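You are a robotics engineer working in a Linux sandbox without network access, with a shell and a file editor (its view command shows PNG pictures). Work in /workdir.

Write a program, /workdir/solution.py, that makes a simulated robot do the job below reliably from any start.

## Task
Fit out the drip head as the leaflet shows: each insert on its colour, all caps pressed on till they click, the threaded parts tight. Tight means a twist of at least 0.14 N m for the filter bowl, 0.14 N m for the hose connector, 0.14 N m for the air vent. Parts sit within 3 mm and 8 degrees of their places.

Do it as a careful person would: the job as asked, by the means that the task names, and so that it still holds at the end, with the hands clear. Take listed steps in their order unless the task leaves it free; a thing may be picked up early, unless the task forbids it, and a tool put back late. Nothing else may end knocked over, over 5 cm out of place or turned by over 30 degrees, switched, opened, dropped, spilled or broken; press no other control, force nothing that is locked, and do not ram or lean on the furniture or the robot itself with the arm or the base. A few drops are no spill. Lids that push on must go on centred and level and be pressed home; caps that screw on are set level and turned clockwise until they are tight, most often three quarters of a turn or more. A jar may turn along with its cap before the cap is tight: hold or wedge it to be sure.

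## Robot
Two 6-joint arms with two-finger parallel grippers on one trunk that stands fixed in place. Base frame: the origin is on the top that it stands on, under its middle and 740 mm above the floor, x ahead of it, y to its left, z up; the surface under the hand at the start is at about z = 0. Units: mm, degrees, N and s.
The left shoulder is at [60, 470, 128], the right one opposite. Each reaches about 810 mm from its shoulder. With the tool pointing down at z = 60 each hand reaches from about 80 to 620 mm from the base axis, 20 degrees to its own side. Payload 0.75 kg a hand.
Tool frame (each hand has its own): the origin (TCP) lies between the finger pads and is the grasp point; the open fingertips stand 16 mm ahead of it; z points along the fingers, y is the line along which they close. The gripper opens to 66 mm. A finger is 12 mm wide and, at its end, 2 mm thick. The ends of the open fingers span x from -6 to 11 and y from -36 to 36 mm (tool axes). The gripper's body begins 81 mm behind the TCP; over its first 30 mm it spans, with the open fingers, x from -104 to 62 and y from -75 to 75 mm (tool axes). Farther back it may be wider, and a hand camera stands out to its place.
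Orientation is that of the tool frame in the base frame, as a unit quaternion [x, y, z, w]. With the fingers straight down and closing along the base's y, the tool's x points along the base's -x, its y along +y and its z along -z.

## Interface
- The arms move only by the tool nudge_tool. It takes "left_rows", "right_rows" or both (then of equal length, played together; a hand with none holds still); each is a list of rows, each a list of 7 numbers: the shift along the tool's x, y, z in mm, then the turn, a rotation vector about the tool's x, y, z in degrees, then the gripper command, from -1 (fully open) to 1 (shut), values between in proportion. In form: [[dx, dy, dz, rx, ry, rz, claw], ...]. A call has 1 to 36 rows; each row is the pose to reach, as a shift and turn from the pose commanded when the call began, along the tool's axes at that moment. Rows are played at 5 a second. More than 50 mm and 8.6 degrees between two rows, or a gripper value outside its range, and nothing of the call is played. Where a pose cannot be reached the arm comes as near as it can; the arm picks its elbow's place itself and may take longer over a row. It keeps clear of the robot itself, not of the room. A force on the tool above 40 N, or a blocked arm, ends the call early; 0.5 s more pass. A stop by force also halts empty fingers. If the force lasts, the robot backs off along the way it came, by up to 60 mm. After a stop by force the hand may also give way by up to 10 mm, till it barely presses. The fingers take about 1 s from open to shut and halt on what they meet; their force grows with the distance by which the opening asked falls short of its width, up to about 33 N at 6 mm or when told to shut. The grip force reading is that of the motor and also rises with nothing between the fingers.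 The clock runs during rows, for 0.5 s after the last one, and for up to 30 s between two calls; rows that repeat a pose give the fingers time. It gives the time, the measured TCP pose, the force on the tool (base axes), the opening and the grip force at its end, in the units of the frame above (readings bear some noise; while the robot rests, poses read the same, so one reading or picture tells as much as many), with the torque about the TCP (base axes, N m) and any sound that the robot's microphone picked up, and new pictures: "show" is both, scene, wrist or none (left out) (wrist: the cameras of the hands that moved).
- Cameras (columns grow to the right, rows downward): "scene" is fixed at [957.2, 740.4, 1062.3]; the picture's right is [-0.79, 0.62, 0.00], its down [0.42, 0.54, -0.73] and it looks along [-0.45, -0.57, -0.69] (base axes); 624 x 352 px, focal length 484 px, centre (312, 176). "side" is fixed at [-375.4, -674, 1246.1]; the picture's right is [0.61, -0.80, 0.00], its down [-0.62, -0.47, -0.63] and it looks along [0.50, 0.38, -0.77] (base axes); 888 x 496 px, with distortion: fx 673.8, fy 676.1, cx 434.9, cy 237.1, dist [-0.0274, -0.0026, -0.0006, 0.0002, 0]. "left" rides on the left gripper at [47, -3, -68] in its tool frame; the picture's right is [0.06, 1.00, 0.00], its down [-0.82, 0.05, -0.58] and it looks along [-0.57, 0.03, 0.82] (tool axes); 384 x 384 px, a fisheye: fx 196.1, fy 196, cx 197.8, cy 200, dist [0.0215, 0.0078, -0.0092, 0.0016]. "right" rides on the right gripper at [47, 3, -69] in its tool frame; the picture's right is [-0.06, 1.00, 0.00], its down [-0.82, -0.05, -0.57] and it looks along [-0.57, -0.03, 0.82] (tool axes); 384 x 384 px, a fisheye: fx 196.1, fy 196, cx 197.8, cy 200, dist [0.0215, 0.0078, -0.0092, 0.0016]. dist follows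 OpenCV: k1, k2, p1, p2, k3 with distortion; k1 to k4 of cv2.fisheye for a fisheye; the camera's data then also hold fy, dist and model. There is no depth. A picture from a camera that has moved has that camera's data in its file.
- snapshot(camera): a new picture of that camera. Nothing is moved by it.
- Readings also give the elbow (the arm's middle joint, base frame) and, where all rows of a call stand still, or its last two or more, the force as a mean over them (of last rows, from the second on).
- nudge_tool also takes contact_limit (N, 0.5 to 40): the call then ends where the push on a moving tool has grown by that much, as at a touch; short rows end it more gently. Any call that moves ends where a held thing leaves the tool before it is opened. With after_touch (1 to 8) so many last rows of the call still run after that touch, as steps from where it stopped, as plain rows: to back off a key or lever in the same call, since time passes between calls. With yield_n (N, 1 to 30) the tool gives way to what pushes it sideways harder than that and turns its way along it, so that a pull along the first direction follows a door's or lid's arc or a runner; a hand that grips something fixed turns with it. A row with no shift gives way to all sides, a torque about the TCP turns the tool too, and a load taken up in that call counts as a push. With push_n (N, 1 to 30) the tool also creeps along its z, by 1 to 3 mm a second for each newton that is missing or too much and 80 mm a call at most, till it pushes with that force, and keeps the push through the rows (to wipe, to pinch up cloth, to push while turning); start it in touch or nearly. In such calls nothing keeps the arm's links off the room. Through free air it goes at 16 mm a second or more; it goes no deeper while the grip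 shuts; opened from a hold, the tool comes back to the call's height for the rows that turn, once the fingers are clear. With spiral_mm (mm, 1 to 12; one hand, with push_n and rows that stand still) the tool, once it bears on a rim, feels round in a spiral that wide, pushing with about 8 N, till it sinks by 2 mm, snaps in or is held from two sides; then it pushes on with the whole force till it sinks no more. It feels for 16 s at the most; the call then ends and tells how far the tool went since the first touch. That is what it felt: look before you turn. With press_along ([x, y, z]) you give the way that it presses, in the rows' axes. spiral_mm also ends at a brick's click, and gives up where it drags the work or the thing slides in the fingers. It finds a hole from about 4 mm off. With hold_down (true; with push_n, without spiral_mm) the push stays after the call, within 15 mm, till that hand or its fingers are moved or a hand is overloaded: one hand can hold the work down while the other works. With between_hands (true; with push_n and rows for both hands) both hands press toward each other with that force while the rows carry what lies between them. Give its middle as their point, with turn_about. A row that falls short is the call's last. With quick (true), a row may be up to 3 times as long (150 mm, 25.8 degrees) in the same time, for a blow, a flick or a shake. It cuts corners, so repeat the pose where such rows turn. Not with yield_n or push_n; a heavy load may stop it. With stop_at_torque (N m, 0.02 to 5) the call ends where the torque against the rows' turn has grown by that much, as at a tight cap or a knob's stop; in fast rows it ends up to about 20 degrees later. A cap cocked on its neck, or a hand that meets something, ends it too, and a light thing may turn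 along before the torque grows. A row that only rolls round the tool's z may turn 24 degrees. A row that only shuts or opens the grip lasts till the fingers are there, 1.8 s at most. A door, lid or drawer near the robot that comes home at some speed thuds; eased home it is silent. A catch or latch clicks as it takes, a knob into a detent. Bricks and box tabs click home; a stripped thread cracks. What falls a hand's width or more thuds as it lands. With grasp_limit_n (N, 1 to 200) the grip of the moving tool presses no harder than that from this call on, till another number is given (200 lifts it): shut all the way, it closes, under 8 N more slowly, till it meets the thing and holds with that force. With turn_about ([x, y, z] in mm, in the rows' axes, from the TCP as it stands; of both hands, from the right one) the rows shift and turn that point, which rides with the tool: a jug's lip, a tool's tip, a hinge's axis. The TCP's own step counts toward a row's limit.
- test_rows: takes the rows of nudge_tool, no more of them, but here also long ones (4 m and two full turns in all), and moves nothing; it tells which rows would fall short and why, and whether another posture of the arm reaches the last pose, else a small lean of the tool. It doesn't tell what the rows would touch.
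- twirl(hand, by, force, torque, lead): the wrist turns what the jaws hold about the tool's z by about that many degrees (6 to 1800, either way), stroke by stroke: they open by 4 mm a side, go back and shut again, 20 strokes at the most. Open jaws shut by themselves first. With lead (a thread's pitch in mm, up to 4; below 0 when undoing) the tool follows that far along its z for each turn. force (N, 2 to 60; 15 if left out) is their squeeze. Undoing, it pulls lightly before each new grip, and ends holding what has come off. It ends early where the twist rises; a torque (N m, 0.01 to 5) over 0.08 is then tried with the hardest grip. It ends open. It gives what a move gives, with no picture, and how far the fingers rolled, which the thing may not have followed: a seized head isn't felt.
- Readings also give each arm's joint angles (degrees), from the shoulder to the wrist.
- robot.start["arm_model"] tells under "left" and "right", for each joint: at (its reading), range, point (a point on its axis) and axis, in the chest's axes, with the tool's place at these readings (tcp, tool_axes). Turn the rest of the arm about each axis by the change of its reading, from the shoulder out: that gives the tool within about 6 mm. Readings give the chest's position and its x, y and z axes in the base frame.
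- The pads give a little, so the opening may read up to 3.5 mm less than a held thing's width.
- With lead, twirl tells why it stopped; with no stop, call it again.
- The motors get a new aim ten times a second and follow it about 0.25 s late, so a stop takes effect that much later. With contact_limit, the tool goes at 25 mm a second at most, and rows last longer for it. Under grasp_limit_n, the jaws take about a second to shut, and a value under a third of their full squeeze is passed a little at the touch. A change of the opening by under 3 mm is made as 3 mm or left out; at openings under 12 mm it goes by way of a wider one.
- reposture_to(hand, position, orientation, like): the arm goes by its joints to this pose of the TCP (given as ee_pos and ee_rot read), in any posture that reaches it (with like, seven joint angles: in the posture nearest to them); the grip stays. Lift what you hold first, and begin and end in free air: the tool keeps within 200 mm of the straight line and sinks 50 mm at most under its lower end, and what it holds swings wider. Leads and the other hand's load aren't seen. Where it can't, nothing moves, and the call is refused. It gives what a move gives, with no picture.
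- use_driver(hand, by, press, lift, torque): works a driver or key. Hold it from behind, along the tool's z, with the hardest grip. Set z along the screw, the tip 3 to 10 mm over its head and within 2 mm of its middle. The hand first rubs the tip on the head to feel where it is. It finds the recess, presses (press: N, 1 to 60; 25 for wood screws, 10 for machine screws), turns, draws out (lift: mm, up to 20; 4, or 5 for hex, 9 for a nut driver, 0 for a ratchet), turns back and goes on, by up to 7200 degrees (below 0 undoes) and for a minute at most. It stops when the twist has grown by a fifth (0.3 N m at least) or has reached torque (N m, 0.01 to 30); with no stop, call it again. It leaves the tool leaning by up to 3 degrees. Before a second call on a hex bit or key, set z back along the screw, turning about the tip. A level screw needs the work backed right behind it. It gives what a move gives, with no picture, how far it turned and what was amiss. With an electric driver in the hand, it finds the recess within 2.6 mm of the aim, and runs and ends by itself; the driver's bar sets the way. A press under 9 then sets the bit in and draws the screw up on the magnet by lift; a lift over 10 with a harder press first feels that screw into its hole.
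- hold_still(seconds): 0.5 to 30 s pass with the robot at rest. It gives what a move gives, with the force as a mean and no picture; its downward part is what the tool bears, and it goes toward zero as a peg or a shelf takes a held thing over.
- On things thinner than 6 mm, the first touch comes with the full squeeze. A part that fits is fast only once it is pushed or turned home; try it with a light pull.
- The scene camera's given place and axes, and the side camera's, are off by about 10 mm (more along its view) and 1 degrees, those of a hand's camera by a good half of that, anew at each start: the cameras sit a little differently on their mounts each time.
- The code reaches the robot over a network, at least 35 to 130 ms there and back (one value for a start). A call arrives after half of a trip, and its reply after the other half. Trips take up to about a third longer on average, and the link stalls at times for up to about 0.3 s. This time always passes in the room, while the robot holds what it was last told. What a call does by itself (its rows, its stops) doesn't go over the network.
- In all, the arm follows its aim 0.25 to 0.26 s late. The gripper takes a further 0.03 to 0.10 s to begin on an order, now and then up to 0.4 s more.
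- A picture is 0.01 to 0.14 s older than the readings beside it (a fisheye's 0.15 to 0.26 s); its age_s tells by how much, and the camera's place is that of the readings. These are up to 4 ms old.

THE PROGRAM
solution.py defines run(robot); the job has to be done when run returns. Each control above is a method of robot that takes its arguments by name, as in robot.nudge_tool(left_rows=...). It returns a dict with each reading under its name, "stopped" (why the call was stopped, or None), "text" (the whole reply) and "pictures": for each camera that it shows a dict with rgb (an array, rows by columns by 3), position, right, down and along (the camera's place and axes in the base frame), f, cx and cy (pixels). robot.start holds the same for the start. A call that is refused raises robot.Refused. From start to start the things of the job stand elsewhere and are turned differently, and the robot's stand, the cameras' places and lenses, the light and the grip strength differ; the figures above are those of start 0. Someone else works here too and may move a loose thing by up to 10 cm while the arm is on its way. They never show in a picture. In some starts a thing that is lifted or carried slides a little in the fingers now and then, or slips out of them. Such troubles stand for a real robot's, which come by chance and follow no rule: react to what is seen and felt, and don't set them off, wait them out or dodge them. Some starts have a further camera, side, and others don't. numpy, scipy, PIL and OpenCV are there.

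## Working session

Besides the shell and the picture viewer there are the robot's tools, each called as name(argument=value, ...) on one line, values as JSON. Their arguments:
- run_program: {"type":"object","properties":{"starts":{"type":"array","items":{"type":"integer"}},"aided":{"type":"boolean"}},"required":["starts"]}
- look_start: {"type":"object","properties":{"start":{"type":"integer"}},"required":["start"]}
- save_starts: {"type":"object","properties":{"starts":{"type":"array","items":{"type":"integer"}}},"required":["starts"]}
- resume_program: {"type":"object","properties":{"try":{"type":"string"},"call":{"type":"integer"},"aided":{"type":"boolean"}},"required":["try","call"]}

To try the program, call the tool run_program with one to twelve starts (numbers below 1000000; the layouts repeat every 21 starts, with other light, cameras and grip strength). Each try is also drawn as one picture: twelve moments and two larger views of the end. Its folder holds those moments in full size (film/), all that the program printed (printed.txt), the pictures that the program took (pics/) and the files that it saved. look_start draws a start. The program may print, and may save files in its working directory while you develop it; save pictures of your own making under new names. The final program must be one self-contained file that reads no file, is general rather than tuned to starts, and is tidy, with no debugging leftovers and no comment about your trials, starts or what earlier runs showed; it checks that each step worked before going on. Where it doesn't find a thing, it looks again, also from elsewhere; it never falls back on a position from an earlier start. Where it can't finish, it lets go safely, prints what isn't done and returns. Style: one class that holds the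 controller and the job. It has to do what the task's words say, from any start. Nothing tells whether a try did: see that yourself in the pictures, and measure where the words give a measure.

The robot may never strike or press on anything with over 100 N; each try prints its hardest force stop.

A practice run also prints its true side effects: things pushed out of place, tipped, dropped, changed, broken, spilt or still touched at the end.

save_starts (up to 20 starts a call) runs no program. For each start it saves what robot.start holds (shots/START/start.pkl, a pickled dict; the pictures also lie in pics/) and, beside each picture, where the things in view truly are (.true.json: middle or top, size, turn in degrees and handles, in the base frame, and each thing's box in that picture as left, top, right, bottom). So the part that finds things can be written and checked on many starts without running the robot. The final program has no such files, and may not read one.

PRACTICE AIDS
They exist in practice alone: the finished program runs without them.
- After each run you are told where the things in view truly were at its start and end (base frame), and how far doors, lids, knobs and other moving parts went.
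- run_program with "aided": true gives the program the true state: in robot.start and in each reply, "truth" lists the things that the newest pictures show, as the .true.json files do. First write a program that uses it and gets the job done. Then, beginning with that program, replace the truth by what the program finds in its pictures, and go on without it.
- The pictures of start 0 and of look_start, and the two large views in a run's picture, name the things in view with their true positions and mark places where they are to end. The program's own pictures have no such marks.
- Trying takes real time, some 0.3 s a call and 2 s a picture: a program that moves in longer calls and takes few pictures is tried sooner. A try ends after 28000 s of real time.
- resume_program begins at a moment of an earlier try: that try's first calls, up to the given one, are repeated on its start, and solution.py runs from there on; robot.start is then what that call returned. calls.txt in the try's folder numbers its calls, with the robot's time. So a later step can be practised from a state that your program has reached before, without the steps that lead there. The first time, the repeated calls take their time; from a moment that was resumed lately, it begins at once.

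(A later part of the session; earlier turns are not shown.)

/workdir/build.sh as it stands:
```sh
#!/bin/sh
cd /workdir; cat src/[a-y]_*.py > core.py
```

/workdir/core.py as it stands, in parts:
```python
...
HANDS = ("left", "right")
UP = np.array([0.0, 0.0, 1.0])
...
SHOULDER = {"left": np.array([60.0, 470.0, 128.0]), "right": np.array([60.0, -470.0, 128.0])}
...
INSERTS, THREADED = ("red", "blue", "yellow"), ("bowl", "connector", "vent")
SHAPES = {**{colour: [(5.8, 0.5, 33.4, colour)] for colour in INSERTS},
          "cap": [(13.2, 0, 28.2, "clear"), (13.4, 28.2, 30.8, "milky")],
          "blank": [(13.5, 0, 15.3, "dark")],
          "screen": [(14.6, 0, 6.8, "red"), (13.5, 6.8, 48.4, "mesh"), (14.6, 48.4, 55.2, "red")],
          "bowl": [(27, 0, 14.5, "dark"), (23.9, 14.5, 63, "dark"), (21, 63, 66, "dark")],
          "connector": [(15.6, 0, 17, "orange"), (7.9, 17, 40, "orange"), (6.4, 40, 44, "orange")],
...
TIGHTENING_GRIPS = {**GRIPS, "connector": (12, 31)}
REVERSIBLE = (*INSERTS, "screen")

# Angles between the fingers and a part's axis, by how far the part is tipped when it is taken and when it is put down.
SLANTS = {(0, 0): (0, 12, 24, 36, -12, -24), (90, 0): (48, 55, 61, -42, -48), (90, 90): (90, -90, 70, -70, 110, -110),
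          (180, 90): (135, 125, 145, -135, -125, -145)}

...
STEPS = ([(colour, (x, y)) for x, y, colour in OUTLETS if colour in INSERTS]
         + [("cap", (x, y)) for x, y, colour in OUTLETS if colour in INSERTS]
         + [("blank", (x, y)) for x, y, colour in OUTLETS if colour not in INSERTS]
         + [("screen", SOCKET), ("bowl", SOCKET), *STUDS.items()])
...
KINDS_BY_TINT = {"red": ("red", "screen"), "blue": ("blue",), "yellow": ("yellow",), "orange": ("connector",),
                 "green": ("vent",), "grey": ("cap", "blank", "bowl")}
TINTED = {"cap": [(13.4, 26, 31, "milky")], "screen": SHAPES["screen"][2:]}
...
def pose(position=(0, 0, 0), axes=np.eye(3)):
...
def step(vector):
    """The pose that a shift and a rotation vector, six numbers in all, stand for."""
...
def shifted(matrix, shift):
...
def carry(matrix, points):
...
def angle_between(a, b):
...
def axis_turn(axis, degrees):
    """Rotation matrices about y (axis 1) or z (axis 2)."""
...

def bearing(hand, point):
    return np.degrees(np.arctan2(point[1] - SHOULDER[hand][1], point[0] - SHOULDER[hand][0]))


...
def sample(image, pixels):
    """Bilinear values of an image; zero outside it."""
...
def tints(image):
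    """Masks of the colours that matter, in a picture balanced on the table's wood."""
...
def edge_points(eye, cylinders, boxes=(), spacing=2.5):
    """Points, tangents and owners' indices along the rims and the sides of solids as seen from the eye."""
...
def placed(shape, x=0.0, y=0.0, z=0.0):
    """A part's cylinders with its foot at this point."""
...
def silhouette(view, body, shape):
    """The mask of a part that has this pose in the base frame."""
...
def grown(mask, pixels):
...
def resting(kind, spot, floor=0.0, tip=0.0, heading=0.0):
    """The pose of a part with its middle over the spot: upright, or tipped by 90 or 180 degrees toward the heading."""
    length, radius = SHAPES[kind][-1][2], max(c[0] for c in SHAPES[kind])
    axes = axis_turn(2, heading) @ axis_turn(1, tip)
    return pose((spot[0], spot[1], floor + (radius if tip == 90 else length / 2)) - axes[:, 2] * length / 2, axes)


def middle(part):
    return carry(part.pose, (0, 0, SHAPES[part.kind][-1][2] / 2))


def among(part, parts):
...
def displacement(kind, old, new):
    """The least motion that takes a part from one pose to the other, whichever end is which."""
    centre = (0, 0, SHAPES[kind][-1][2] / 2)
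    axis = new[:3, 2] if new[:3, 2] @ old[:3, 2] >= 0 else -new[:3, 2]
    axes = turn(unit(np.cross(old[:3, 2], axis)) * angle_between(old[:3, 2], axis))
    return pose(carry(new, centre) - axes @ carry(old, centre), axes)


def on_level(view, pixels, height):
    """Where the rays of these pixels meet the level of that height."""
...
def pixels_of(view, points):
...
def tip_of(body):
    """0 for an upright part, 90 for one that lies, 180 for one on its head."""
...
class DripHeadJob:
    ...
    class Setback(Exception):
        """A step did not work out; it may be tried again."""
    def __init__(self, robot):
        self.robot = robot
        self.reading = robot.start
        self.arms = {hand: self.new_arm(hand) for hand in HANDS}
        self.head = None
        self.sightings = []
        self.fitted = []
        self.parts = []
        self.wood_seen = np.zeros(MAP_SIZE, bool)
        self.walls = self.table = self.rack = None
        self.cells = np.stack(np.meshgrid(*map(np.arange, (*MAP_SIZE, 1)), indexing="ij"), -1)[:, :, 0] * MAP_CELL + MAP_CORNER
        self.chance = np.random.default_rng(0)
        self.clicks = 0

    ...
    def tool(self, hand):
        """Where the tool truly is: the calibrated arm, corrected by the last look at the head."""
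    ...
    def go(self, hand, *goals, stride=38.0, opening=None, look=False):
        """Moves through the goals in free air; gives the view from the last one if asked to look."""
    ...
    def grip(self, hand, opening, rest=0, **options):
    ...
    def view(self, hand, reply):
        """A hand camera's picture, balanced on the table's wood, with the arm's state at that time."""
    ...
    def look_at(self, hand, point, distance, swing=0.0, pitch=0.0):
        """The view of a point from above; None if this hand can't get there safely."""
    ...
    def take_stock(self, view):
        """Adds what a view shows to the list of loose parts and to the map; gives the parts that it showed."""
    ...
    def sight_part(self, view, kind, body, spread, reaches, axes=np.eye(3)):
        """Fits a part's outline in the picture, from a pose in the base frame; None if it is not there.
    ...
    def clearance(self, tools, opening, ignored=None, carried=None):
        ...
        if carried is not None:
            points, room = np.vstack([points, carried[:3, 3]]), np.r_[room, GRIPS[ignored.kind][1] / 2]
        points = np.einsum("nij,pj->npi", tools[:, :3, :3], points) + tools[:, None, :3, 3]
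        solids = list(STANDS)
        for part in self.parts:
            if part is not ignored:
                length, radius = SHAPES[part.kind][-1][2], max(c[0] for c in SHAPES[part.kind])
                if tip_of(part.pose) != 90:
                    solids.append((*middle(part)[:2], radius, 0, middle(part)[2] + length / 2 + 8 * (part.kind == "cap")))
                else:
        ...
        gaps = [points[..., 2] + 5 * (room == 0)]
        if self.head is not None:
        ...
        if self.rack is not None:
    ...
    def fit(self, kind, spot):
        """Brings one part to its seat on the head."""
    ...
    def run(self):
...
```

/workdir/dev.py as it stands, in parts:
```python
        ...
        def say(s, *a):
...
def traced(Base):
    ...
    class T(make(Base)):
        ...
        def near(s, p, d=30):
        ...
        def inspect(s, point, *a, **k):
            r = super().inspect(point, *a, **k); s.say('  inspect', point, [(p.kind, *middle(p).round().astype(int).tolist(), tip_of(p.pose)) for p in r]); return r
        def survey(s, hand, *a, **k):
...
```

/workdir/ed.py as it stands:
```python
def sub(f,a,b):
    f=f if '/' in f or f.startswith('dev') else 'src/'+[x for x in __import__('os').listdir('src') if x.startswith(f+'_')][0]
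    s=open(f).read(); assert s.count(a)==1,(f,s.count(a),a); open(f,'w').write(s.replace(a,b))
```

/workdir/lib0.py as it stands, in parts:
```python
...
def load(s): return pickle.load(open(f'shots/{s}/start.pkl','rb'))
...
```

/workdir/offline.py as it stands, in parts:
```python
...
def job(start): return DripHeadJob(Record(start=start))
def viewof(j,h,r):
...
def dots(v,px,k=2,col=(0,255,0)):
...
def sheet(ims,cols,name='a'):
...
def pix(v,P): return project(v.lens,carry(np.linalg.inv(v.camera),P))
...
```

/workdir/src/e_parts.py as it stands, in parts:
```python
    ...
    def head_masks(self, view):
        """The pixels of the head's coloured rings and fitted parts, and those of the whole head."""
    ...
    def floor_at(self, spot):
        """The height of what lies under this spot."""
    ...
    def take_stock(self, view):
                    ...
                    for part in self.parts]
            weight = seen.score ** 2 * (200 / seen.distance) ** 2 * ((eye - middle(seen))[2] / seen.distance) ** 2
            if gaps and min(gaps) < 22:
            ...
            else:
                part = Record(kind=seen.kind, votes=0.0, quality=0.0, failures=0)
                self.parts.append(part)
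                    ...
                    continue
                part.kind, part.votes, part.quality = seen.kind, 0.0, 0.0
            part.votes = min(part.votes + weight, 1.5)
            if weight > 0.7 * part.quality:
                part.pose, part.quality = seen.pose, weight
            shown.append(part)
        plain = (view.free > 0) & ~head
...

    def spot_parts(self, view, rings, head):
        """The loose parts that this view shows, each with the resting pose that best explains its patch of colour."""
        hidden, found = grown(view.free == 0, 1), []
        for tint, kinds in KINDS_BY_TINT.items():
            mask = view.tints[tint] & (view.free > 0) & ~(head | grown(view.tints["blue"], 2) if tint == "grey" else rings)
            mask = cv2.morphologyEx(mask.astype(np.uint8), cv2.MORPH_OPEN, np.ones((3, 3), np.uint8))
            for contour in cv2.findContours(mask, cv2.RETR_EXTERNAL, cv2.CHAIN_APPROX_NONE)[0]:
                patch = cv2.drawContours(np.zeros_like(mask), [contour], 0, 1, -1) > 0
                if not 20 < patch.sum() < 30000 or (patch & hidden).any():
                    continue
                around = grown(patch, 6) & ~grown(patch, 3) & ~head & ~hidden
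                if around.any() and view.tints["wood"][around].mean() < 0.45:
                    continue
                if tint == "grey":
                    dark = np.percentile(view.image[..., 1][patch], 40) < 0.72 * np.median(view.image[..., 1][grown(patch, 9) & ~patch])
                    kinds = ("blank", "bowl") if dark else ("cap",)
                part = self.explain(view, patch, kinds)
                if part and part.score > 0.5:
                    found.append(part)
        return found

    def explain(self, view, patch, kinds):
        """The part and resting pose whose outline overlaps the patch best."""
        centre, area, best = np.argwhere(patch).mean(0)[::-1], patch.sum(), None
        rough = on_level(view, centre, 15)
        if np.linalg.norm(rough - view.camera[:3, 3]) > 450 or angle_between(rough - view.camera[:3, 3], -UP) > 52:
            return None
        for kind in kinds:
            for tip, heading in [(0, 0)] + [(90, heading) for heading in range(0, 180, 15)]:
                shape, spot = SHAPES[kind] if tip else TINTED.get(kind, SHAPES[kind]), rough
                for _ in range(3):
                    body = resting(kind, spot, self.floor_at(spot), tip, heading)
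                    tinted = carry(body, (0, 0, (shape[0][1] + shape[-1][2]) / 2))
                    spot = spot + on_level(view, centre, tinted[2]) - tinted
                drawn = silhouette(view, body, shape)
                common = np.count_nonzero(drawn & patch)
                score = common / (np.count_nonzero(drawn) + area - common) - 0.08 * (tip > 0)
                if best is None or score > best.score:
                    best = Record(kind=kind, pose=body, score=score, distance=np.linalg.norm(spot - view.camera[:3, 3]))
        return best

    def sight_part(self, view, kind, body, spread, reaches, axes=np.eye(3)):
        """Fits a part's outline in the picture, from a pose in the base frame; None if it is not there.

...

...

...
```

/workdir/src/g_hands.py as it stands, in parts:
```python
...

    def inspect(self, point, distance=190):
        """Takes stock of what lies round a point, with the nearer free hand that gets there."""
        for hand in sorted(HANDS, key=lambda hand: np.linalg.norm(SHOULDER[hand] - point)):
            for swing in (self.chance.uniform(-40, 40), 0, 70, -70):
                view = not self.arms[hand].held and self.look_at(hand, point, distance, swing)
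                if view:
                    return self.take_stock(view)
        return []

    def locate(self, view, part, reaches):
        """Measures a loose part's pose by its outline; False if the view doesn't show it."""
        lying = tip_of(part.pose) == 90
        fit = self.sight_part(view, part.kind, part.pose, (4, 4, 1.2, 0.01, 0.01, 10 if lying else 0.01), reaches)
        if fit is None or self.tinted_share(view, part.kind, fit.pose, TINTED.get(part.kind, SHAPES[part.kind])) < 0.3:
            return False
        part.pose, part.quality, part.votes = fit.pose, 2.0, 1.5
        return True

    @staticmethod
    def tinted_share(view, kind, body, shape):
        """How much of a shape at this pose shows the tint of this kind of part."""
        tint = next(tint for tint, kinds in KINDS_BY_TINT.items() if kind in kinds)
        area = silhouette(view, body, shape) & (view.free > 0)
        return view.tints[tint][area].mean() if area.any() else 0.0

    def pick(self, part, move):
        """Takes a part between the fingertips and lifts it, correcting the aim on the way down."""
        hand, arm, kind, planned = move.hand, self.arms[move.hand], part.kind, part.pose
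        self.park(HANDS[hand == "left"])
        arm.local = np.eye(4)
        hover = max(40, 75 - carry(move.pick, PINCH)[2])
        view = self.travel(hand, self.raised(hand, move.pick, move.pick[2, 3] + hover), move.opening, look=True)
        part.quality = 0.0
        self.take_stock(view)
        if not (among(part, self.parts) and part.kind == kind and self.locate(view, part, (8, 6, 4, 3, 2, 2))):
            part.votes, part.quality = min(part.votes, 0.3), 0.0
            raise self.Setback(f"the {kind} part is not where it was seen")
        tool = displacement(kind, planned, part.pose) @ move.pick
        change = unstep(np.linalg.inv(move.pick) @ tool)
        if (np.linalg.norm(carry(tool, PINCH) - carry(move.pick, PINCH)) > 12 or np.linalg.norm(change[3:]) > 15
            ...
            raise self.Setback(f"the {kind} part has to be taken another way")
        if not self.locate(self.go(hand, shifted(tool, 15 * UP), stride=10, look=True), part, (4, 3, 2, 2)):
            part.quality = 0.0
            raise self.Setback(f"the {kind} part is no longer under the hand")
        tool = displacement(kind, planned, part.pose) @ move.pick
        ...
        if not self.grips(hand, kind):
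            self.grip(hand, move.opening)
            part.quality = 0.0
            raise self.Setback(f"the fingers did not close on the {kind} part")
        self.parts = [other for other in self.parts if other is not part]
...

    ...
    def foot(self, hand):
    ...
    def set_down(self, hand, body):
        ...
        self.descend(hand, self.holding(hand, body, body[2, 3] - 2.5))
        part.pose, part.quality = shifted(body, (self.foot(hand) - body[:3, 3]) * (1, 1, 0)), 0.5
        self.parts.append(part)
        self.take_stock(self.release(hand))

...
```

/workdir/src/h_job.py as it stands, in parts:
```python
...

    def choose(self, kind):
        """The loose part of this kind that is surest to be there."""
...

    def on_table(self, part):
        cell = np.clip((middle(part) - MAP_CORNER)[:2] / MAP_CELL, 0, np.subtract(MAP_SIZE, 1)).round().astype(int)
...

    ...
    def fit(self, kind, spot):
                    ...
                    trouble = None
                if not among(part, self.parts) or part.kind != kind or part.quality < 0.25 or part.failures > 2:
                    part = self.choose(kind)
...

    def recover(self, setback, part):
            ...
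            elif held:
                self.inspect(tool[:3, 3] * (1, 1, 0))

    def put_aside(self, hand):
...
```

```bash
cd /workdir && python3 - <<'E'
from ed import sub
sub('a','''"cap": [(13.2, 0, 28.2, "clear"), (13.4, 28.2, 30.8, "milky")],''','''"cap": [(13.2, 0, 28.2, "clear"), (13.4, 28.2, 30.8, "milky"), (2.2, 30.8, 41.5, "milky")],''')
sub('f','''middle(part)[2] + length / 2 + 8 * (part.kind == "cap")))''','''middle(part)[2] + length / 2))''')
s=open('src/e_parts.py').read()
a=s.index('    def spot_parts'); b=s.index('    def sight_part')
s=s[:a]+'''    def spot_parts(self, view, rings, head):
        """The loose parts that this view shows, each with the resting pose that best explains its patch of colour."""
        red, grey, found = view.tints["red"] & ~rings, view.tints["grey"] & ~head & ~grown(view.tints["blue"], 2), []
        free = view.free > 0
        for patch in self.patches(view, red | grey, head):
            if 0.1 < red[patch].mean() < 0.5 and (part := self.explain(view, patch, ("screen",), (90,))) and part.score > 0.65:
                found.append(part)
                free &= ~grown(patch, 3)
        for tint, kinds in KINDS_BY_TINT.items():
            for patch in self.patches(view, free & (grey if tint == "grey" else view.tints[tint] & ~rings), head):
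                if tint == "grey":
                    light = view.image[..., 1]
                    dark = np.percentile(light[patch], 40) < 0.72 * np.median(light[grown(patch, 9) & ~patch])
                    kinds = ("blank", "bowl") if dark else ("cap",)
                if (part := self.explain(view, patch, kinds)) and part.score > 0.5:
                    found.append(part)
        return found

    @staticmethod
    def patches(view, mask, head):
        """The mask's patches that are wholly in view and have the table's wood round them."""
        hidden = grown(view.free == 0, 1)
        mask = cv2.morphologyEx((mask & (view.free > 0)).astype(np.uint8), cv2.MORPH_OPEN, np.ones((3, 3), np.uint8))
        for contour in cv2.findContours(mask, cv2.RETR_EXTERNAL, cv2.CHAIN_APPROX_NONE)[0]:
            patch = cv2.drawContours(np.zeros_like(mask), [contour], 0, 1, -1) > 0
            if 20 < patch.sum() < 30000 and not (patch & hidden).any():
                around = grown(patch, 6) & ~grown(patch, 3) & ~head & ~hidden
                if not around.any() or view.tints["wood"][around].mean() > 0.45:
                    yield patch

    def explain(self, view, patch, kinds, tips=(0, 90)):
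        """The part and resting pose whose outline overlaps the patch best."""
        centre, area, best = np.argwhere(patch).mean(0)[::-1], patch.sum(), None
        ray = on_level(view, centre, 15) - view.camera[:3, 3]
        if np.linalg.norm(ray) > 450 or angle_between(ray, -UP) > 52:
            return None
        for kind in kinds:
            guesses = [(0, 0, SHAPES[kind])] + [(0, 0, TINTED[kind])] * (kind in TINTED) if kind in TINTED else [(0, 0, SHAPES[kind])]
            guesses += [(90, heading, SHAPES[kind]) for heading in range(0, 180 if kind in REVERSIBLE else 360, 15)]
            for tip, heading, shape in guesses:
                if tip not in tips:
                    continue
                spot = view.camera[:3, 3] + ray
                height = np.average([(c[1] + c[2]) / 2 for c in shape], weights=[c[0] * (c[2] - c[1]) for c in shape])
                for _ in range(3):
                    body = resting(kind, spot, self.floor_at(spot), tip, heading)
                    tinted = carry(body, height * UP)
                    spot = spot + on_level(view, centre, tinted[2]) - tinted
                drawn = silhouette(view, body, shape)
                common = np.count_nonzero(drawn & patch)
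                score = common / (np.count_nonzero(drawn) + area - common) - 0.04 * (tip > 0)
                if best is None or score > best.score:
                    best = Record(kind=kind, pose=body, score=score, distance=np.linalg.norm(spot - view.camera[:3, 3]))
        best.hollow = self.hollow(view, best.kind, best.pose)
        return best

    @staticmethod
    def hollow(view, kind, body):
        """How unevenly lit the upper end of a standing part is: a hollow has shade in it."""
        radius, _, length, _ = SHAPES[kind][-1]
        spokes = axis_turn(2, np.arange(0, 360, 15))[:, :, 0]
        disc = np.vstack([share * radius * spokes for share in (0.3, 0.6, 0.75)]) + length * UP
        return np.ptp(np.percentile(np.log(sample(view.image[..., 1], pixels_of(view, carry(body, disc))) + 10), (10, 90)))

'''+s[b:]
open('src/e_parts.py','w').write(s)
E
./build.sh; cat > t43.py <<'E'
from offline import *
import sys,collections
from multiprocessing import Pool
NAMES={'red flow insert':'red','blue flow insert':'blue','yellow flow insert':'yellow','filter screen':'screen','clear outlet cap':'cap','blanking cap':'blank','filter bowl':'bowl'}
V=pickle.load(open('tmp/allviews.pkl','rb')); J={}
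def setup(w):
    if w.run not in J: J[w.run]=job(next(iter(__import__('dev').readlog0(w.run))))
    j=J[w.run]; j.head,j.rack,j.fitted=w.head,w.rack,w.fitted; j.arms[w.hand].offsets,j.arms[w.hand].mount=w.arm
    return j,viewof(j,w.hand,w.reply)
def one(i):
    w=V[i]; j,v=setup(w); t0=time.time(); F=j.spot_parts(v,*j.head_masks(v)); dt=time.time()-t0; out=[]; eye=v.camera[:3,3]; used=set()
    for t in w.reply['truth']:
        k=NAMES.get(t['name']); P=t['centre']+w.off; ob=angle_between(P-eye,-UP)
        if k is None or P[2]>45 or P[2]<0: continue
        c=[f for f in F if np.linalg.norm((middle(f)-P)[:2])<22]; used|={id(f) for f in c}
        f=min(c,key=lambda f:np.linalg.norm((middle(f)-P)[:2])) if c else None
        R=max(t['size'])/2+3; vis=ob<50 and sample(v.free,pix(v,P+R*np.array([[1,0,0],[-1,0,0],[0,1,0],[0,-1,0],[0,0,1],[0,0,-1],[.7,.7,0],[.7,-.7,0],[-.7,.7,0],[-.7,-.7,0]]))).min()>.99
        if vis or f: out.append(Record(i=i,kind=k,tilt=t['tilt'],ob=ob,dist=np.linalg.norm(P-eye),P=P,f=f))
    out+=[Record(i=i,kind=None,f=f,P=middle(f),ob=angle_between(middle(f)-eye,-UP)) for f in F if id(f) not in used]
    return out,dt
if __name__=='__main__':
    with Pool(2) as p: R=p.map(one,range(0,len(V),int(sys.argv[1]) if len(sys.argv)>1 else 1),chunksize=10)
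    O=[o for r,_ in R for o in r]; pickle.dump(O,open('tmp/det.pkl','wb')); print('time/view',np.mean([r[1] for r in R]))
    C=collections.defaultdict(collections.Counter)
    for o in O:
        if o.kind is None: C['false',0,0][o.f.kind]+=1; continue
        tip=90*round(o.tilt/90); tip=0 if tip==180 and o.kind in REVERSIBLE else tip
        res='miss' if o.f is None else 'kind:'+o.f.kind if o.f.kind!=o.kind else 'ok' if tip_of(o.f.pose)==tip else 'tip%d'%tip_of(o.f.pose)
        C[o.kind,tip,int(o.ob>28)][res]+=1
    for k in sorted(C): print(k,dict(C[k]))
E
cat >> dev.py <<'E'
def readlog0(run): return [pickle.load(open(f'/workdir/runs/{run}/log.pkl', 'rb'))[2]]
E
time python3 t43.py
```

```text
time/view 0.10963823025287454
('blank', 0, 0) {'ok': 91, 'tip90': 8, 'kind:cap': 3, 'miss': 1}
('blank', 0, 1) {'tip90': 57, 'kind:cap': 5, 'ok': 100, 'miss': 3}
('blank', 90, 0) {'ok': 3, 'tip0': 1}
('blank', 90, 1) {'tip0': 1, 'ok': 1}
('blank', 180, 0) {'tip0': 5}
('blank', 180, 1) {'tip0': 6, 'miss': 1}
('blue', 0, 0) {'ok': 97}
('blue', 0, 1) {'ok': 92, 'miss': 5, 'tip90': 2}
('blue', 90, 0) {'ok': 8}
('blue', 90, 1) {'ok': 3}
('bowl', 0, 0) {'ok': 44, 'miss': 3}
('bowl', 0, 1) {'ok': 25, 'miss': 4}
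('cap', 0, 0) {'ok': 237, 'miss': 1}
('cap', 0, 1) {'ok': 310, 'tip90': 10, 'miss': 1}
('cap', 90, 0) {'ok': 15, 'tip0': 7}
('cap', 90, 1) {'tip0': 10, 'ok': 12}
('false', 0, 0) {'blue': 2, 'connector': 88, 'vent': 109, 'yellow': 20, 'screen': 2, 'cap': 5, 'red': 8, 'bowl': 3}
('red', 0, 0) {'ok': 84, 'miss': 2}
('red', 0, 1) {'ok': 74, 'tip90': 26, 'miss': 4, 'kind:screen': 1}
('red', 90, 0) {'ok': 16}
('red', 90, 1) {'ok': 16}
('screen', 0, 0) {'ok': 36, 'miss': 2}
('screen', 0, 1) {'ok': 19, 'miss': 3, 'kind:cap': 1}
('screen', 90, 0) {'ok': 6, 'kind:cap': 1}
('screen', 90, 1) {'kind:red': 1, 'ok': 2}
('yellow', 0, 0) {'ok': 74, 'miss': 1}
('yellow', 0, 1) {'miss': 6, 'ok': 82, 'tip90': 4}
('yellow', 90, 0) {'ok': 3}
real	0m59.249s
user	1m53.188s
sys	0m3.020s
```

```bash
cd /workdir && python3 - <<'E'
from ed import sub
sub('e','''                score = common / (np.count_nonzero(drawn) + area - common) - 0.04 * (tip > 0)
''','''                score = common / (np.count_nonzero(drawn) + area - common) - 0.04 * (tip > 0)
                if score > ALL.get((kind, tip), (-1,))[0]: ALL[kind, tip] = (score + 0.04 * (tip > 0), body)
''')
sub('e','''        for kind in kinds:
            guesses''','''        ALL = {}
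        for kind in kinds:
            guesses''')
sub('e','''        best.hollow = self.hollow(view, best.kind, best.pose)
''','''        best.hollow = self.hollow(view, best.kind, best.pose); best.all = ALL; best.patch = np.packbits(patch)
''')
E
./build.sh; python3 t43.py >/dev/null; cat > t44.py <<'E'
from t43 import *
O=pickle.load(open('tmp/det.pkl','rb')); R=collections.defaultdict(list)
for o in O:
    if o.kind in('cap','blank') and o.f and o.f.kind==o.kind and o.ob<25 and o.dist<240:
        j,v=setup(V[o.i]); patch=np.unpackbits(o.f.patch).reshape(384,384)>0; row=[]
        for tip in (0,90):
            s,b=o.f.all[o.kind,tip]; fit=j.sight_part(v,o.kind,b,(4,4,1.2,.01,.01,10 if tip else .01),(6,4,3,2,2))
            row+=[s,fit.share if fit else 0,fit.count if fit else 0]
            if tip==0: hol=j.hollow(v,o.kind,fit.pose if fit else b)
        R[o.kind,90*round(o.tilt/90)].append(row+[hol,o.ob,o.dist,o.i])
for k in sorted(R):
    A=np.array(R[k]); print(k,len(A))
    for name,x in (('dIoU',A[:,3]-A[:,0]),('dshare',A[:,4]-A[:,1]),('share0',A[:,1]),('share90',A[:,4]),('hollow',A[:,6])):
        print('   ',name,np.percentile(x,(0,2,10,50,90,98,100)) if len(x)>20 else np.sort(x))
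pickle.dump(dict(R),open('tmp/R.pkl','wb'))
E
python3 t44.py
```

```text
('blank', 0) 56
    dIoU [-0.26 -0.24 -0.2  -0.05 -0.    0.02  0.04]
    dshare [-0.95 -0.92 -0.89 -0.81 -0.67 -0.33 -0.29]
    share0 [0.65 0.66 0.69 0.81 0.89 0.92 0.95]
    share90 [0.   0.   0.   0.   0.   0.43 0.45]
    hollow [0.04 0.05 0.06 0.11 0.19 0.22 0.23]
('blank', 90) 3
    dIoU [0.01 0.05 0.13]
    dshare [0.28 0.61 0.71]
    share0 [0.  0.  0.4]
    share90 [0.61 0.68 0.71]
    hollow [0.52 0.6  0.68]
('blank', 180) 3
    dIoU [-0.16 -0.05 -0.02]
    dshare [-0.89 -0.55  0.  ]
    share0 [0.   0.55 0.89]
    share90 [0. 0. 0.]
    hollow [0.38 0.56 0.75]
('cap', 0) 172
    dIoU [-0.31 -0.3  -0.29 -0.26 -0.22 -0.18 -0.14]
    dshare [-0.89 -0.84 -0.79 -0.68 -0.57 -0.48 -0.17]
    share0 [0.46 0.51 0.58 0.68 0.79 0.84 0.89]
    share90 [0.   0.   0.   0.   0.   0.   0.45]
    hollow [0.02 0.02 0.03 0.06 0.1  0.16 0.27]
('cap', 90) 17
    dIoU [-0.06 -0.04 -0.02  0.01  0.05  0.05  0.07  0.09  0.1   0.1   0.12  0.12  0.15  0.16  0.17  0.18  0.21]
    dshare [0.   0.   0.25 0.43 0.48 0.49 0.49 0.49 0.51 0.53 0.54 0.57 0.61 0.64 0.65 0.68 0.7 ]
    share0 [0.   0.   0.   0.   0.   0.   0.   0.   0.   0.   0.   0.   0.   0.   0.   0.   0.41]
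    share90 [0.   0.   0.43 0.48 0.49 0.49 0.49 0.51 0.53 0.54 0.57 0.61 0.64 0.65 0.66 0.68 0.7 ]
    hollow [0.   0.01 0.01 0.01 0.02 0.02 0.02 0.03 0.03 0.04 0.04 0.06 0.07 0.11 0.19 0.28 0.29]
```

```bash
cd /workdir && python3 - <<'E'
from ed import sub
s=open('src/e_parts.py').read()
a=s.index('    def explain'); b=s.index('    def sight_part')
s=s[:a]+'''    def explain(self, view, patch, kinds, tips=(0, 90)):
        """The part and resting pose whose outline overlaps the patch best."""
        centre, area, best = np.argwhere(patch).mean(0)[::-1], patch.sum(), None
        rough = on_level(view, centre, 15)
        if np.linalg.norm(rough - view.camera[:3, 3]) > 450 or angle_between(rough - view.camera[:3, 3], -UP) > 52:
            return None
        for kind in kinds:
            guesses = [(0, 0, shapes[kind]) for shapes in (SHAPES, TINTED) if kind in shapes and 0 in tips]
            for tip, heading, shape in guesses + [(90, heading, SHAPES[kind]) for heading in headings(kind, 15)]:
                spot = rough
                for _ in range(3):
                    body = resting(kind, spot, self.floor_at(spot), tip, heading)
                    tinted = carry(body, balance(shape) * UP)
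                    spot = spot + on_level(view, centre, tinted[2]) - tinted
                drawn = silhouette(view, body, shape)
                common = np.count_nonzero(drawn & patch)
                score = common / (np.count_nonzero(drawn) + area - common) - (0.1 if kind in INSERTS else 0.13) * (tip > 0)
                if best is None or score > best.score:
                    best = Record(kind=kind, pose=body, score=score, distance=np.linalg.norm(spot - view.camera[:3, 3]))
        return best

'''+s[b:]
open('src/e_parts.py','w').write(s)
sub('e','and part.score > 0.65:','and part.score > 0.55:')
sub('e','''((eye - middle(seen))[2] / seen.distance) ** 2''','''((eye - middle(seen))[2] / seen.distance) ** 3''')
sub('e','''Record(kind=seen.kind, votes=0.0, quality=0.0, failures=0)''','''Record(kind=seen.kind, votes=0.0, quality=0.0, failures=0, examined=False)''')
sub('e','''                part.kind, part.votes, part.quality = seen.kind, 0.0, 0.0
''','''                part.kind, part.votes, part.quality, part.examined = seen.kind, 0.0, 0.0, False
''')
sub('e','''            if weight > 0.7 * part.quality:
                part.pose, part.quality = seen.pose, weight
''','''            if weight > 0.7 * part.quality:
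                part.pose, part.quality, part.examined = seen.pose, weight, False
''')
sub('b','''    length, radius = SHAPES[kind][-1][2], max(c[0] for c in SHAPES[kind])
    axes = axis_turn(2, heading) @ axis_turn(1, tip)
    return pose((spot[0], spot[1], floor + (radius if tip == 90 else length / 2)) - axes[:, 2] * length / 2, axes)


def middle(part):
    return carry(part.pose, (0, 0, SHAPES[part.kind][-1][2] / 2))
''','''    shape, axes = SHAPES[kind], axis_turn(2, heading) @ axis_turn(1, tip)
    height = {0: balance(shape), 90: max(c[0] for c in shape), 180: shape[-1][2] - balance(shape)}[tip]
    return pose((spot[0], spot[1], floor + height) - axes[:, 2] * balance(shape), axes)


def headings(kind, spacing):
    """The ways that a lying part of this kind may point."""
    return range(0, 180 if kind in REVERSIBLE else 360, spacing)


def balance(shape):
    """How far above its foot the middle of a shape's outline lies."""
    return sum(r * (z1 * z1 - z0 * z0) for r, z0, z1, _ in shape) / sum(2 * r * (z1 - z0) for r, z0, z1, _ in shape)


def middle(part):
    return carry(part.pose, balance(SHAPES[part.kind]) * UP)
''')
sub('b','''    centre = (0, 0, SHAPES[kind][-1][2] / 2)
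    axis = new[:3, 2] if new[:3, 2] @ old[:3, 2] >= 0 else -new[:3, 2]''','''    centre = balance(SHAPES[kind]) * UP
    axis = -new[:3, 2] if kind in REVERSIBLE and new[:3, 2] @ old[:3, 2] < 0 else new[:3, 2]''')
sub('b','''"""The least motion that takes a part from one pose to the other, whichever end is which."""''','''"""The least motion that takes a part from one pose to the other."""''')
sub('f','''solids.append((*middle(part)[:2], radius, 0, middle(part)[2] + length / 2))''','''solids.append((*middle(part)[:2], radius, 0, max(part.pose[2, 3], carry(part.pose, length * UP)[2])))''')
s=open('src/g_hands.py').read()
a=s.index('    def locate'); b=s.index('    @staticmethod\n    def tinted_share')
s=s[:a]+'''    def locate(self, view, part, guesses, reaches=(8, 6, 4, 3, 2, 2)):
        """Measures a loose part's pose by its outline, from the best of these guesses; False if the view doesn't show it."""
        fits = [self.sight_part(view, part.kind, guess, (4, 4, 1.2, 0.01, 0.01, 10 if tip_of(guess) == 90 else 0.01), reaches)
                for guess in guesses]
        fits = [fit for fit in fits if fit and self.tinted_share(view, part.kind, fit.pose) > 0.3]
        if fits:
            part.pose, part.quality, part.votes = max(fits, key=lambda fit: fit.share).pose, 2.0, 1.5
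        return bool(fits)

    def examine(self, view, part):
        """Finds out how a part rests, and which way round."""
        kind, spot = part.kind, middle(part)
        floor = self.floor_at(spot)
        guesses = [part.pose, resting(kind, spot, floor)] + [resting(kind, spot, floor, 90, h) for h in headings(kind, 30)]
        part.examined = self.locate(view, part, guesses)
        if part.examined and kind in ("blank", "bowl") and tip_of(part.pose) != 90:
            part.pose = resting(kind, middle(part), floor, 180 * (kind in self.upset and self.unevenness(view, part) > 0.31))
        return part.examined

    @staticmethod
    def unevenness(view, part):
        """How unevenly lit the upper end of a standing part is: a hollow has shade in it."""
        radius, _, length, _ = SHAPES[part.kind][-1]
        disc = np.vstack([share * radius * axis_turn(2, np.arange(0, 360, 15))[:, :, 0] for share in (0.3, 0.6, 0.75)])
        pixels = pixels_of(view, carry(part.pose, disc + length * UP * (tip_of(part.pose) == 0)))
        return np.ptp(np.percentile(np.log(sample(view.image[..., 1], pixels) + 10), (10, 90)))

'''+s[b:]
open('src/g_hands.py','w').write(s)
sub('g','''    def tinted_share(view, kind, body, shape):
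        """How much of a shape at this pose shows the tint of this kind of part."""
''','''    def tinted_share(view, kind, body, shape=None):
        """How much of a part at this pose, or of this piece of its shape, shows the tint of its kind."""
        shape = shape or TINTED.get(kind, SHAPES[kind])
''')
sub('c','''        self.parts = []
''','''        self.parts = []
        self.upset = set()
''')
E
./build.sh; cat > t44.py <<'E'
from t43 import *
import copy
O=pickle.load(open('tmp/det.pkl','rb'))
def two(k):
    o=O[k]; j,v=setup(V[o.i]); j.upset={'blank','bowl'}; p=copy.copy(o.f); ok=j.examine(v,p)
    return o,ok,p,(j.unevenness(v,p) if ok and p.kind in('blank','bowl') and tip_of(p.pose)!=90 else None)
if __name__=='__main__':
  K=[k for k,o in enumerate(O) if o.f and (o.kind==o.f.kind or o.kind is None and o.f.kind in THREADED) and o.ob<40 and o.f.distance<215]
  with Pool(2) as p: R=p.map(two,K,chunksize=10)
  C=collections.defaultdict(collections.Counter); H=collections.defaultdict(list)
  for o,ok,p,h in R:
    tip=90*round(getattr(o,'tilt',-90)/90); tip=0 if tip==180 and o.kind in REVERSIBLE else tip
    C[o.f.kind,tip,int(o.ob>25)]['none' if not ok else tip_of(p.pose)]+=1
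    if h is not None: H[p.kind,tip,int(o.ob>25)].append(h)
  for k in sorted(C): print(k,dict(C[k]),np.percentile(H[k],(0,50,90,100)) if H[k] else '')
  pickle.dump(R,open('tmp/R.pkl','wb'))
E
python3 t43.py; time python3 t44.py
```

```text
time/view 0.1046771370742747
('blank', 0, 0) {'ok': 99, 'kind:cap': 3, 'miss': 1}
('blank', 0, 1) {'ok': 157, 'kind:cap': 5, 'miss': 3}
('blank', 90, 0) {'tip0': 3, 'ok': 1}
('blank', 90, 1) {'tip0': 2}
('blank', 180, 0) {'tip0': 5}
('blank', 180, 1) {'tip0': 6, 'miss': 1}
('blue', 0, 0) {'ok': 97}
('blue', 0, 1) {'ok': 96, 'miss': 4}
('blue', 90, 0) {'ok': 8}
('blue', 90, 1) {'ok': 3}
('bowl', 0, 0) {'ok': 44, 'miss': 3}
('bowl', 0, 1) {'ok': 25, 'miss': 4}
('cap', 0, 0) {'ok': 237, 'miss': 1}
('cap', 0, 1) {'ok': 320, 'miss': 1}
('cap', 90, 0) {'ok': 7, 'tip0': 15}
('cap', 90, 1) {'tip0': 17, 'ok': 4}
('false', 0, 0) {'connector': 87, 'vent': 109, 'yellow': 11, 'screen': 2, 'cap': 6, 'red': 7}
('red', 0, 0) {'ok': 84, 'miss': 2}
('red', 0, 1) {'ok': 96, 'tip90': 2, 'miss': 6, 'kind:screen': 1}
('red', 90, 0) {'ok': 16}
('red', 90, 1) {'tip0': 6, 'ok': 10}
('screen', 0, 0) {'ok': 36, 'miss': 2}
('screen', 0, 1) {'ok': 19, 'miss': 3, 'kind:cap': 1}
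('screen', 90, 0) {'ok': 6, 'kind:cap': 1}
('screen', 90, 1) {'kind:red': 1, 'ok': 2}
('yellow', 0, 0) {'ok': 74, 'miss': 1}
('yellow', 0, 1) {'miss': 6, 'ok': 86}
('yellow', 90, 0) {'ok': 3}
('blank', 0, 0) {0: 44} [0.05 0.13 0.2  0.23]
('blank', 0, 1) {0: 22} [0.03 0.07 0.14 0.18]
('blank', 90, 0) {90: 3} 
('blank', 90, 1) {90: 2} 
('blank', 180, 0) {180: 2, 90: 1} [0.35 0.46 0.54 0.56]
('blank', 180, 1) {180: 5} [0.46 1.08 1.15 1.16]
('blue', 0, 0) {0: 44} 
('blue', 0, 1) {0: 17} 
('blue', 90, 0) {90: 6} 
('blue', 90, 1) {90: 1} 
('bowl', 0, 0) {0: 24, 180: 4, 'none': 1} [0.12 0.22 0.45 0.68]
('bowl', 0, 1) {0: 5} [0.04 0.1  0.11 0.12]
('cap', 0, 0) {0: 97} 
('cap', 0, 1) {0: 67, 90: 1, 'none': 1} 
('cap', 90, 0) {90: 17} 
('cap', 90, 1) {0: 2, 'none': 6, 90: 5} 
('connector', -90, 0) {0: 18, 'none': 2} 
('connector', -90, 1) {0: 8} 
('red', 0, 0) {0: 37} 
('red', 0, 1) {0: 13} 
('red', 90, 0) {90: 8} 
('red', 90, 1) {90: 5, 'none': 1} 
('screen', 0, 0) {0: 17} 
('screen', 90, 0) {90: 6} 
('vent', -90, 0) {0: 26, 90: 4, 'none': 2} 
('vent', -90, 1) {90: 1, 0: 5} 
('yellow', 0, 0) {0: 26, 'none': 1, 90: 1} 
('yellow', 0, 1) {0: 21, 90: 2} 
('yellow', 90, 0) {90: 1} 
real	0m54.409s
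user	1m44.191s
sys	0m2.030s
```

```bash
cd /workdir && python3 - <<'E'
from ed import sub
sub('g','''        fits = [fit for fit in fits if fit and self.tinted_share(view, part.kind, fit.pose) > 0.3]
        if fits:
            part.pose, part.quality, part.votes = max(fits, key=lambda fit: fit.share).pose, 2.0, 1.5
        return bool(fits)
''','''        found = [fit for fit in fits if fit and self.tinted_share(view, part.kind, fit.pose) > 0.3]
        if found:
            best = max(found, key=lambda fit: fit.share + 0.15 * (fit is fits[0] and part.kind in INSERTS))
            part.pose, part.quality, part.votes = best.pose, 2.0, 1.5
        return bool(found)
''')
sub('g','''        part.examined = self.locate(view, part, guesses)
        if part.examined and kind in ("blank", "bowl") and tip_of(part.pose) != 90:
            part.pose = resting(kind, middle(part), floor, 180 * (kind in self.upset and self.unevenness(view, part) > 0.31))
''','''        part.examined = self.locate(view, part, guesses + [resting(kind, spot, floor, 180)] * (kind == "bowl"))
        if part.examined and kind == "blank" and tip_of(part.pose) != 90:
            part.pose = resting(kind, middle(part), floor, 180 * (kind in self.upset and self.unevenness(view, part) > 0.3))
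''')
E
./build.sh; python3 t44.py | grep -v "{0: [0-9]*} *$\|{90: [0-9]*} *$"; cat > t45.py <<'E'
from t43 import *
R=pickle.load(open('tmp/R.pkl','rb')); ims=[]
for o,ok,p,h in R:
    tip=90*round(getattr(o,'tilt',-90)/90); tip=0 if tip==180 and o.kind in REVERSIBLE else tip
    if (not ok or (tip>=0 and tip_of(p.pose)!=tip)) and not (o.kind=='cap' and tip==90 and o.ob>25) or (tip_of(p.pose)==90 and p.kind in('vent','cap') and len(sys.argv)>1):
        if len(sys.argv)>1 and not(ok and tip_of(p.pose)==90 and p.kind in('vent','cap')): continue
        j,v=setup(V[o.i]); c=pix(v,o.P); half=40; k=2.5
        im=gam(cv2.getRectSubPix(v.lens['rgb'],(2*half,2*half),tuple(map(float,c))),k)
        eye=carry(np.linalg.inv(p.pose),v.camera[:3,3]); P=edge_points(eye,placed(SHAPES[p.kind]),spacing=3)[0]
        dots(im,pix(v,carry(p.pose,P))-c+half-.5,k); cv2.putText(im,f'{V[o.i].run[4:]}/{V[o.i].n} {p.kind} {ok:d} o{o.ob:.0f}',(2,14),0,.42,(255,255,255),1); ims.append(im)
print(len(ims)); sheet(ims[:30],6)
E
python3 t45.py
```

```text
('blank', 0, 0) {0: 44} [0.05 0.13 0.2  0.23]
('blank', 0, 1) {0: 22} [0.03 0.07 0.14 0.18]
('blank', 180, 0) {180: 2, 90: 1} [0.35 0.46 0.54 0.56]
('blank', 180, 1) {180: 5} [0.46 1.08 1.15 1.16]
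('bowl', 0, 0) {0: 28, 'none': 1} [0.11 0.22 0.44 0.7 ]
('bowl', 0, 1) {0: 5} [0.04 0.1  0.12 0.12]
('cap', 0, 1) {0: 67, 90: 1, 'none': 1} 
('cap', 90, 1) {0: 2, 'none': 6, 90: 5} 
('connector', -90, 0) {0: 18, 'none': 2} 
('red', 90, 1) {90: 5, 'none': 1} 
('vent', -90, 0) {0: 26, 90: 4, 'none': 2} 
('vent', -90, 1) {90: 1, 0: 5} 
('yellow', 0, 0) {0: 27, 'none': 1} 
10
```

View /workdir/tmp/a.png

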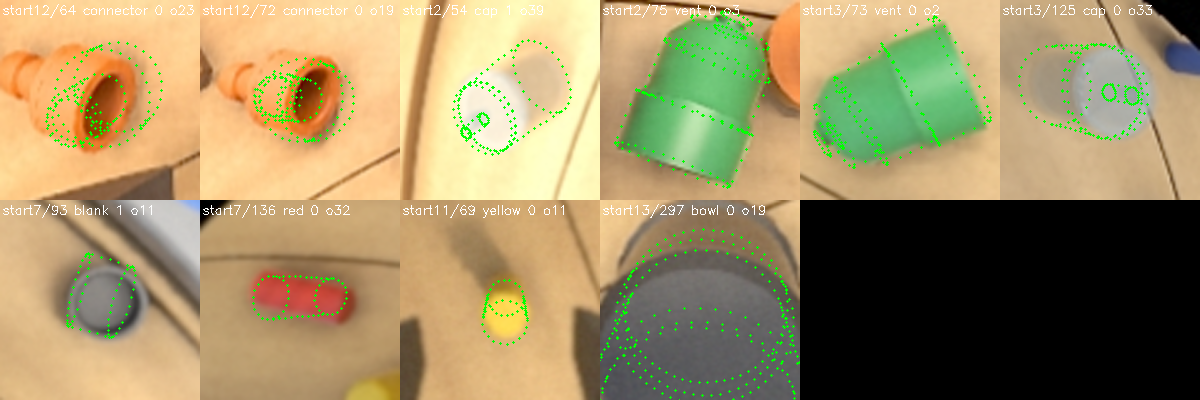

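```bash
cd /workdir && python3 - <<'E'
from ed import sub
sub('a','''REVERSIBLE = (*INSERTS, "screen")
''','''REVERSIBLE = (*INSERTS, "screen")

# By how much the narrow end of a lying part dips.
DIPS = {"connector": 18.5, "vent": 7.0, "bowl": 3.5}
''')
sub('b','''    shape, axes = SHAPES[kind], axis_turn(2, heading) @ axis_turn(1, tip)
    height = {0: balance(shape), 90: max(c[0] for c in shape), 180: shape[-1][2] - balance(shape)}[tip]
    return pose((spot[0], spot[1], floor + height) - axes[:, 2] * balance(shape), axes)
''','''    shape, axes = SHAPES[kind], axis_turn(2, heading) @ axis_turn(1, tip + DIPS.get(kind, 0) * (tip == 90))
    lowest = min(z * axes[2, 2] - radius * abs(axes[2, 0]) for radius, *ends, _ in shape for z in ends)
    return pose((*(spot[:2] - axes[:2, 2] * balance(shape)), floor - lowest), axes)
''')
sub('e','''            if weight > 0.7 * part.quality:
''','''            if (weight > 0.2 and min(gaps) > 8) if part.examined else weight > 0.7 * part.quality:
''')
s=open('src/g_hands.py').read()
a=s.index('    def inspect'); b=s.index('    @staticmethod\n    def unevenness')
s=s[:a]+'''    def inspect(self, point, distance=190):
        """Takes stock of what lies round a point, with the nearer free hand that gets there; gives the view."""
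        for hand in sorted(HANDS, key=lambda hand: np.linalg.norm(SHOULDER[hand] - point)):
            for swing in (self.chance.uniform(-40, 40), 0, 70, -70):
                view = not self.arms[hand].held and self.look_at(hand, point, distance, swing)
                if view:
                    self.take_stock(view)
                    return view

    def locate(self, view, part, guesses, reaches=(8, 6, 4, 3, 2, 2)):
        """Measures a loose part's pose by its outline, from the best of these guesses; False if the view doesn't show it."""
        fits = []
        for guess in guesses:
            if tip_of(guess) == 90:
                spread, axes = (4, 4, 1.2, 4 if part.kind in DIPS else 0.01, 0.01, 10), level_axes(guess[:3, 2])
            else:
                spread, axes = (4, 4, 1.2, 0.01, 0.01, 0.01), np.eye(3)
            fit = self.sight_part(view, part.kind, guess, spread, reaches, axes)
            if fit and self.tinted_share(view, part.kind, fit.pose) > 0.3:
                fits.append((fit.share + 0.15 * (guess is guesses[0] and part.kind in INSERTS), fit.pose))
        if fits:
            part.pose, part.quality, part.votes = max(fits, key=lambda fit: fit[0])[1], 2.0, 1.5
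        return bool(fits)

    def examine(self, view, part, *guesses):
        """Finds out how a part rests, and which way round; only a view from above settles that."""
        kind, spot = part.kind, middle(part)
        floor = self.floor_at(spot)
        guesses = ([*guesses, part.pose] + [resting(kind, spot, floor, tip) for tip in (0, 180)[:1 + (kind == "bowl")]]
                   + [resting(kind, spot, floor, 90, heading) for heading in headings(kind, 30)])
        found = self.locate(view, part, guesses)
        part.examined = found and angle_between(spot - view.camera[:3, 3], -UP) < 25
        if tip_of(part.pose) == 90:
            self.upset.add(kind)
        elif found and kind == "blank":
            part.pose = resting(kind, middle(part), floor, 180 * (kind in self.upset and self.unevenness(view, part) > 0.3))
        return found

'''+s[b:]
open('src/g_hands.py','w').write(s)
sub('b','''def bearing(''','''def level_axes(direction):
    """Axes with z up and x across this direction."""
    return axis_turn(2, np.degrees(np.arctan2(direction[1], direction[0])) + 90)


def bearing(''')
sub('g','''        if not (among(part, self.parts) and part.kind == kind and self.locate(view, part, (8, 6, 4, 3, 2, 2))):
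            part.votes, part.quality = min(part.votes, 0.3), 0.0
''','''        if not (among(part, self.parts) and part.kind == kind
                and (part.examined and self.locate(view, part, [part.pose]) or self.examine(view, part, planned))):
            part.votes, part.quality, part.examined = min(part.votes, 0.3), 0.0, False
''')
sub('g','''        if not self.locate(self.go(hand, shifted(tool, 15 * UP), stride=10, look=True), part, (4, 3, 2, 2)):
            part.quality = 0.0
''','''        if not self.locate(self.go(hand, shifted(tool, 15 * UP), stride=10, look=True), part, [part.pose], (4, 3, 2, 2)):
            part.quality, part.examined = 0.0, False
''')
sub('g','''            self.grip(hand, move.opening)
            part.quality = 0.0
''','''            self.grip(hand, move.opening)
            part.quality, part.examined = 0.0, False
''')
sub('g','''        part.pose, part.quality = shifted(body, (self.foot(hand) - body[:3, 3]) * (1, 1, 0)), 0.5
''','''        part.pose, part.quality, part.examined = shifted(body, (self.foot(hand) - body[:3, 3]) * (1, 1, 0)), 0.5, False
''')
s=open('src/h_job.py').read()
a=s.index('    def choose'); b=s.index('    def on_table')
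s=s[:a]+'''    def loose(self, kind):
        return [part for part in self.parts if part.kind == kind and self.on_table(part)]

    @staticmethod
    def doubtful(part):
        return not part.examined and (part.quality < 0.25 or tip_of(part.pose) > 0)

    def choose(self, kind):
        """The loose part of this kind that is surest to be there, looked at again if that is in doubt."""
        for turned in (12, -12, 24, None):
            for part in sorted(self.loose(kind), key=lambda part: part.failures / 3 - min(part.votes, 0.6) + tip_of(part.pose) / 300):
                if self.doubtful(part) and among(part, self.parts):
                    part.quality = 0.0
                    view = self.inspect(middle(part), 170)
                    if not (view and self.examine(view, part) or part.quality):
                        self.parts = [other for other in self.parts if other is not part]
                if among(part, self.parts) and part.kind == kind:
                    return part
            if turned is not None:
                for hand in HANDS[::-1]:
                    self.survey(hand, turned)
        raise self.Setback(f"no {kind} part was found")

    def search(self, kind, spot):
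        """Looks round the spot where a part fell, till as many of its kind are known as are still to be fitted."""
        wanted = sum(step[0] == kind for step in STEPS[len(self.fitted):])
        for reach, heading in [(0, 0)] + [(140, heading) for heading in (0, 120, 240, 60, 180, 300)]:
            self.inspect(spot + reach * axis_turn(2, heading)[:, 0], 230)
            if sum(part.votes > 0.2 for part in self.loose(kind)) >= wanted:
                return

'''+s[b:]
open('src/h_job.py','w').write(s)
sub('h','part.kind != kind or part.quality < 0.25 or part.failures > 2','part.kind != kind or self.doubtful(part) or part.failures > 2')
sub('h','''                self.inspect(tool[:3, 3] * (1, 1, 0))
''','''                self.upset.add(held.kind)
                self.search(held.kind, tool[:3, 3] * (1, 1, 0))
''')
sub('dev.py','''            r = super().inspect(point, *a, **k); s.say('  inspect', point, [(p.kind, *middle(p).round().astype(int).tolist(), tip_of(p.pose)) for p in r]); return r''',
'''            r = super().inspect(point, *a, **k); s.say('  inspect', point.round(), r is not None, [(p.kind, *middle(p).round().astype(int).tolist(), tip_of(p.pose), round(float(p.votes), 1)) for p in s.parts if np.linalg.norm((middle(p) - point)[:2]) < 60]); return r
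        def examine(s, view, part, *a):
            old = tip_of(part.pose); r = super().examine(view, part, *a)
            if old or tip_of(part.pose) or not r: s.say('  examine', part.kind, r, old, '->', tip_of(part.pose), part.pose[:3, 2], part.examined, s.near(middle(part)))
            return r''')
E
./build.sh; python3 t43.py | grep "false\|90, \|time"; python3 t44.py | grep -v "{0: [0-9]*} *$\|{90: [0-9]*} *$"; python3 t45.py 1
```

```text
time/view 0.10670772588477945
('blank', 90, 0) {'tip0': 3, 'ok': 1}
('blank', 90, 1) {'tip0': 2}
('blue', 90, 0) {'ok': 8}
('blue', 90, 1) {'ok': 3}
('cap', 90, 0) {'ok': 7, 'tip0': 15}
('cap', 90, 1) {'tip0': 17, 'ok': 4}
('false', 0, 0) {'connector': 86, 'vent': 109, 'yellow': 11, 'screen': 2, 'cap': 6, 'red': 7}
('red', 90, 0) {'ok': 16}
('red', 90, 1) {'tip0': 5, 'ok': 11}
('screen', 90, 0) {'ok': 6, 'kind:cap': 1}
('screen', 90, 1) {'kind:red': 1, 'ok': 2}
('yellow', 90, 0) {'ok': 3}
('blank', 0, 0) {0: 44} [0.05 0.13 0.2  0.23]
('blank', 0, 1) {0: 22} [0.03 0.07 0.14 0.18]
('blank', 180, 0) {180: 2, 90: 1} [0.35 0.46 0.54 0.56]
('blank', 180, 1) {180: 5} [0.46 1.08 1.15 1.16]
('bowl', 0, 0) {0: 28, 'none': 1} [0.11 0.22 0.44 0.7 ]
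('bowl', 0, 1) {0: 5} [0.04 0.1  0.12 0.12]
('cap', 0, 1) {0: 67, 90: 1, 'none': 1} 
('cap', 90, 1) {0: 2, 'none': 5, 90: 6} 
('connector', -90, 0) {0: 18, 'none': 1, 90: 1} 
('vent', -90, 0) {0: 26, 90: 6} 
('vent', -90, 1) {90: 1, 0: 5} 
('yellow', 0, 0) {0: 26, 'none': 1, 90: 1} 
31
```

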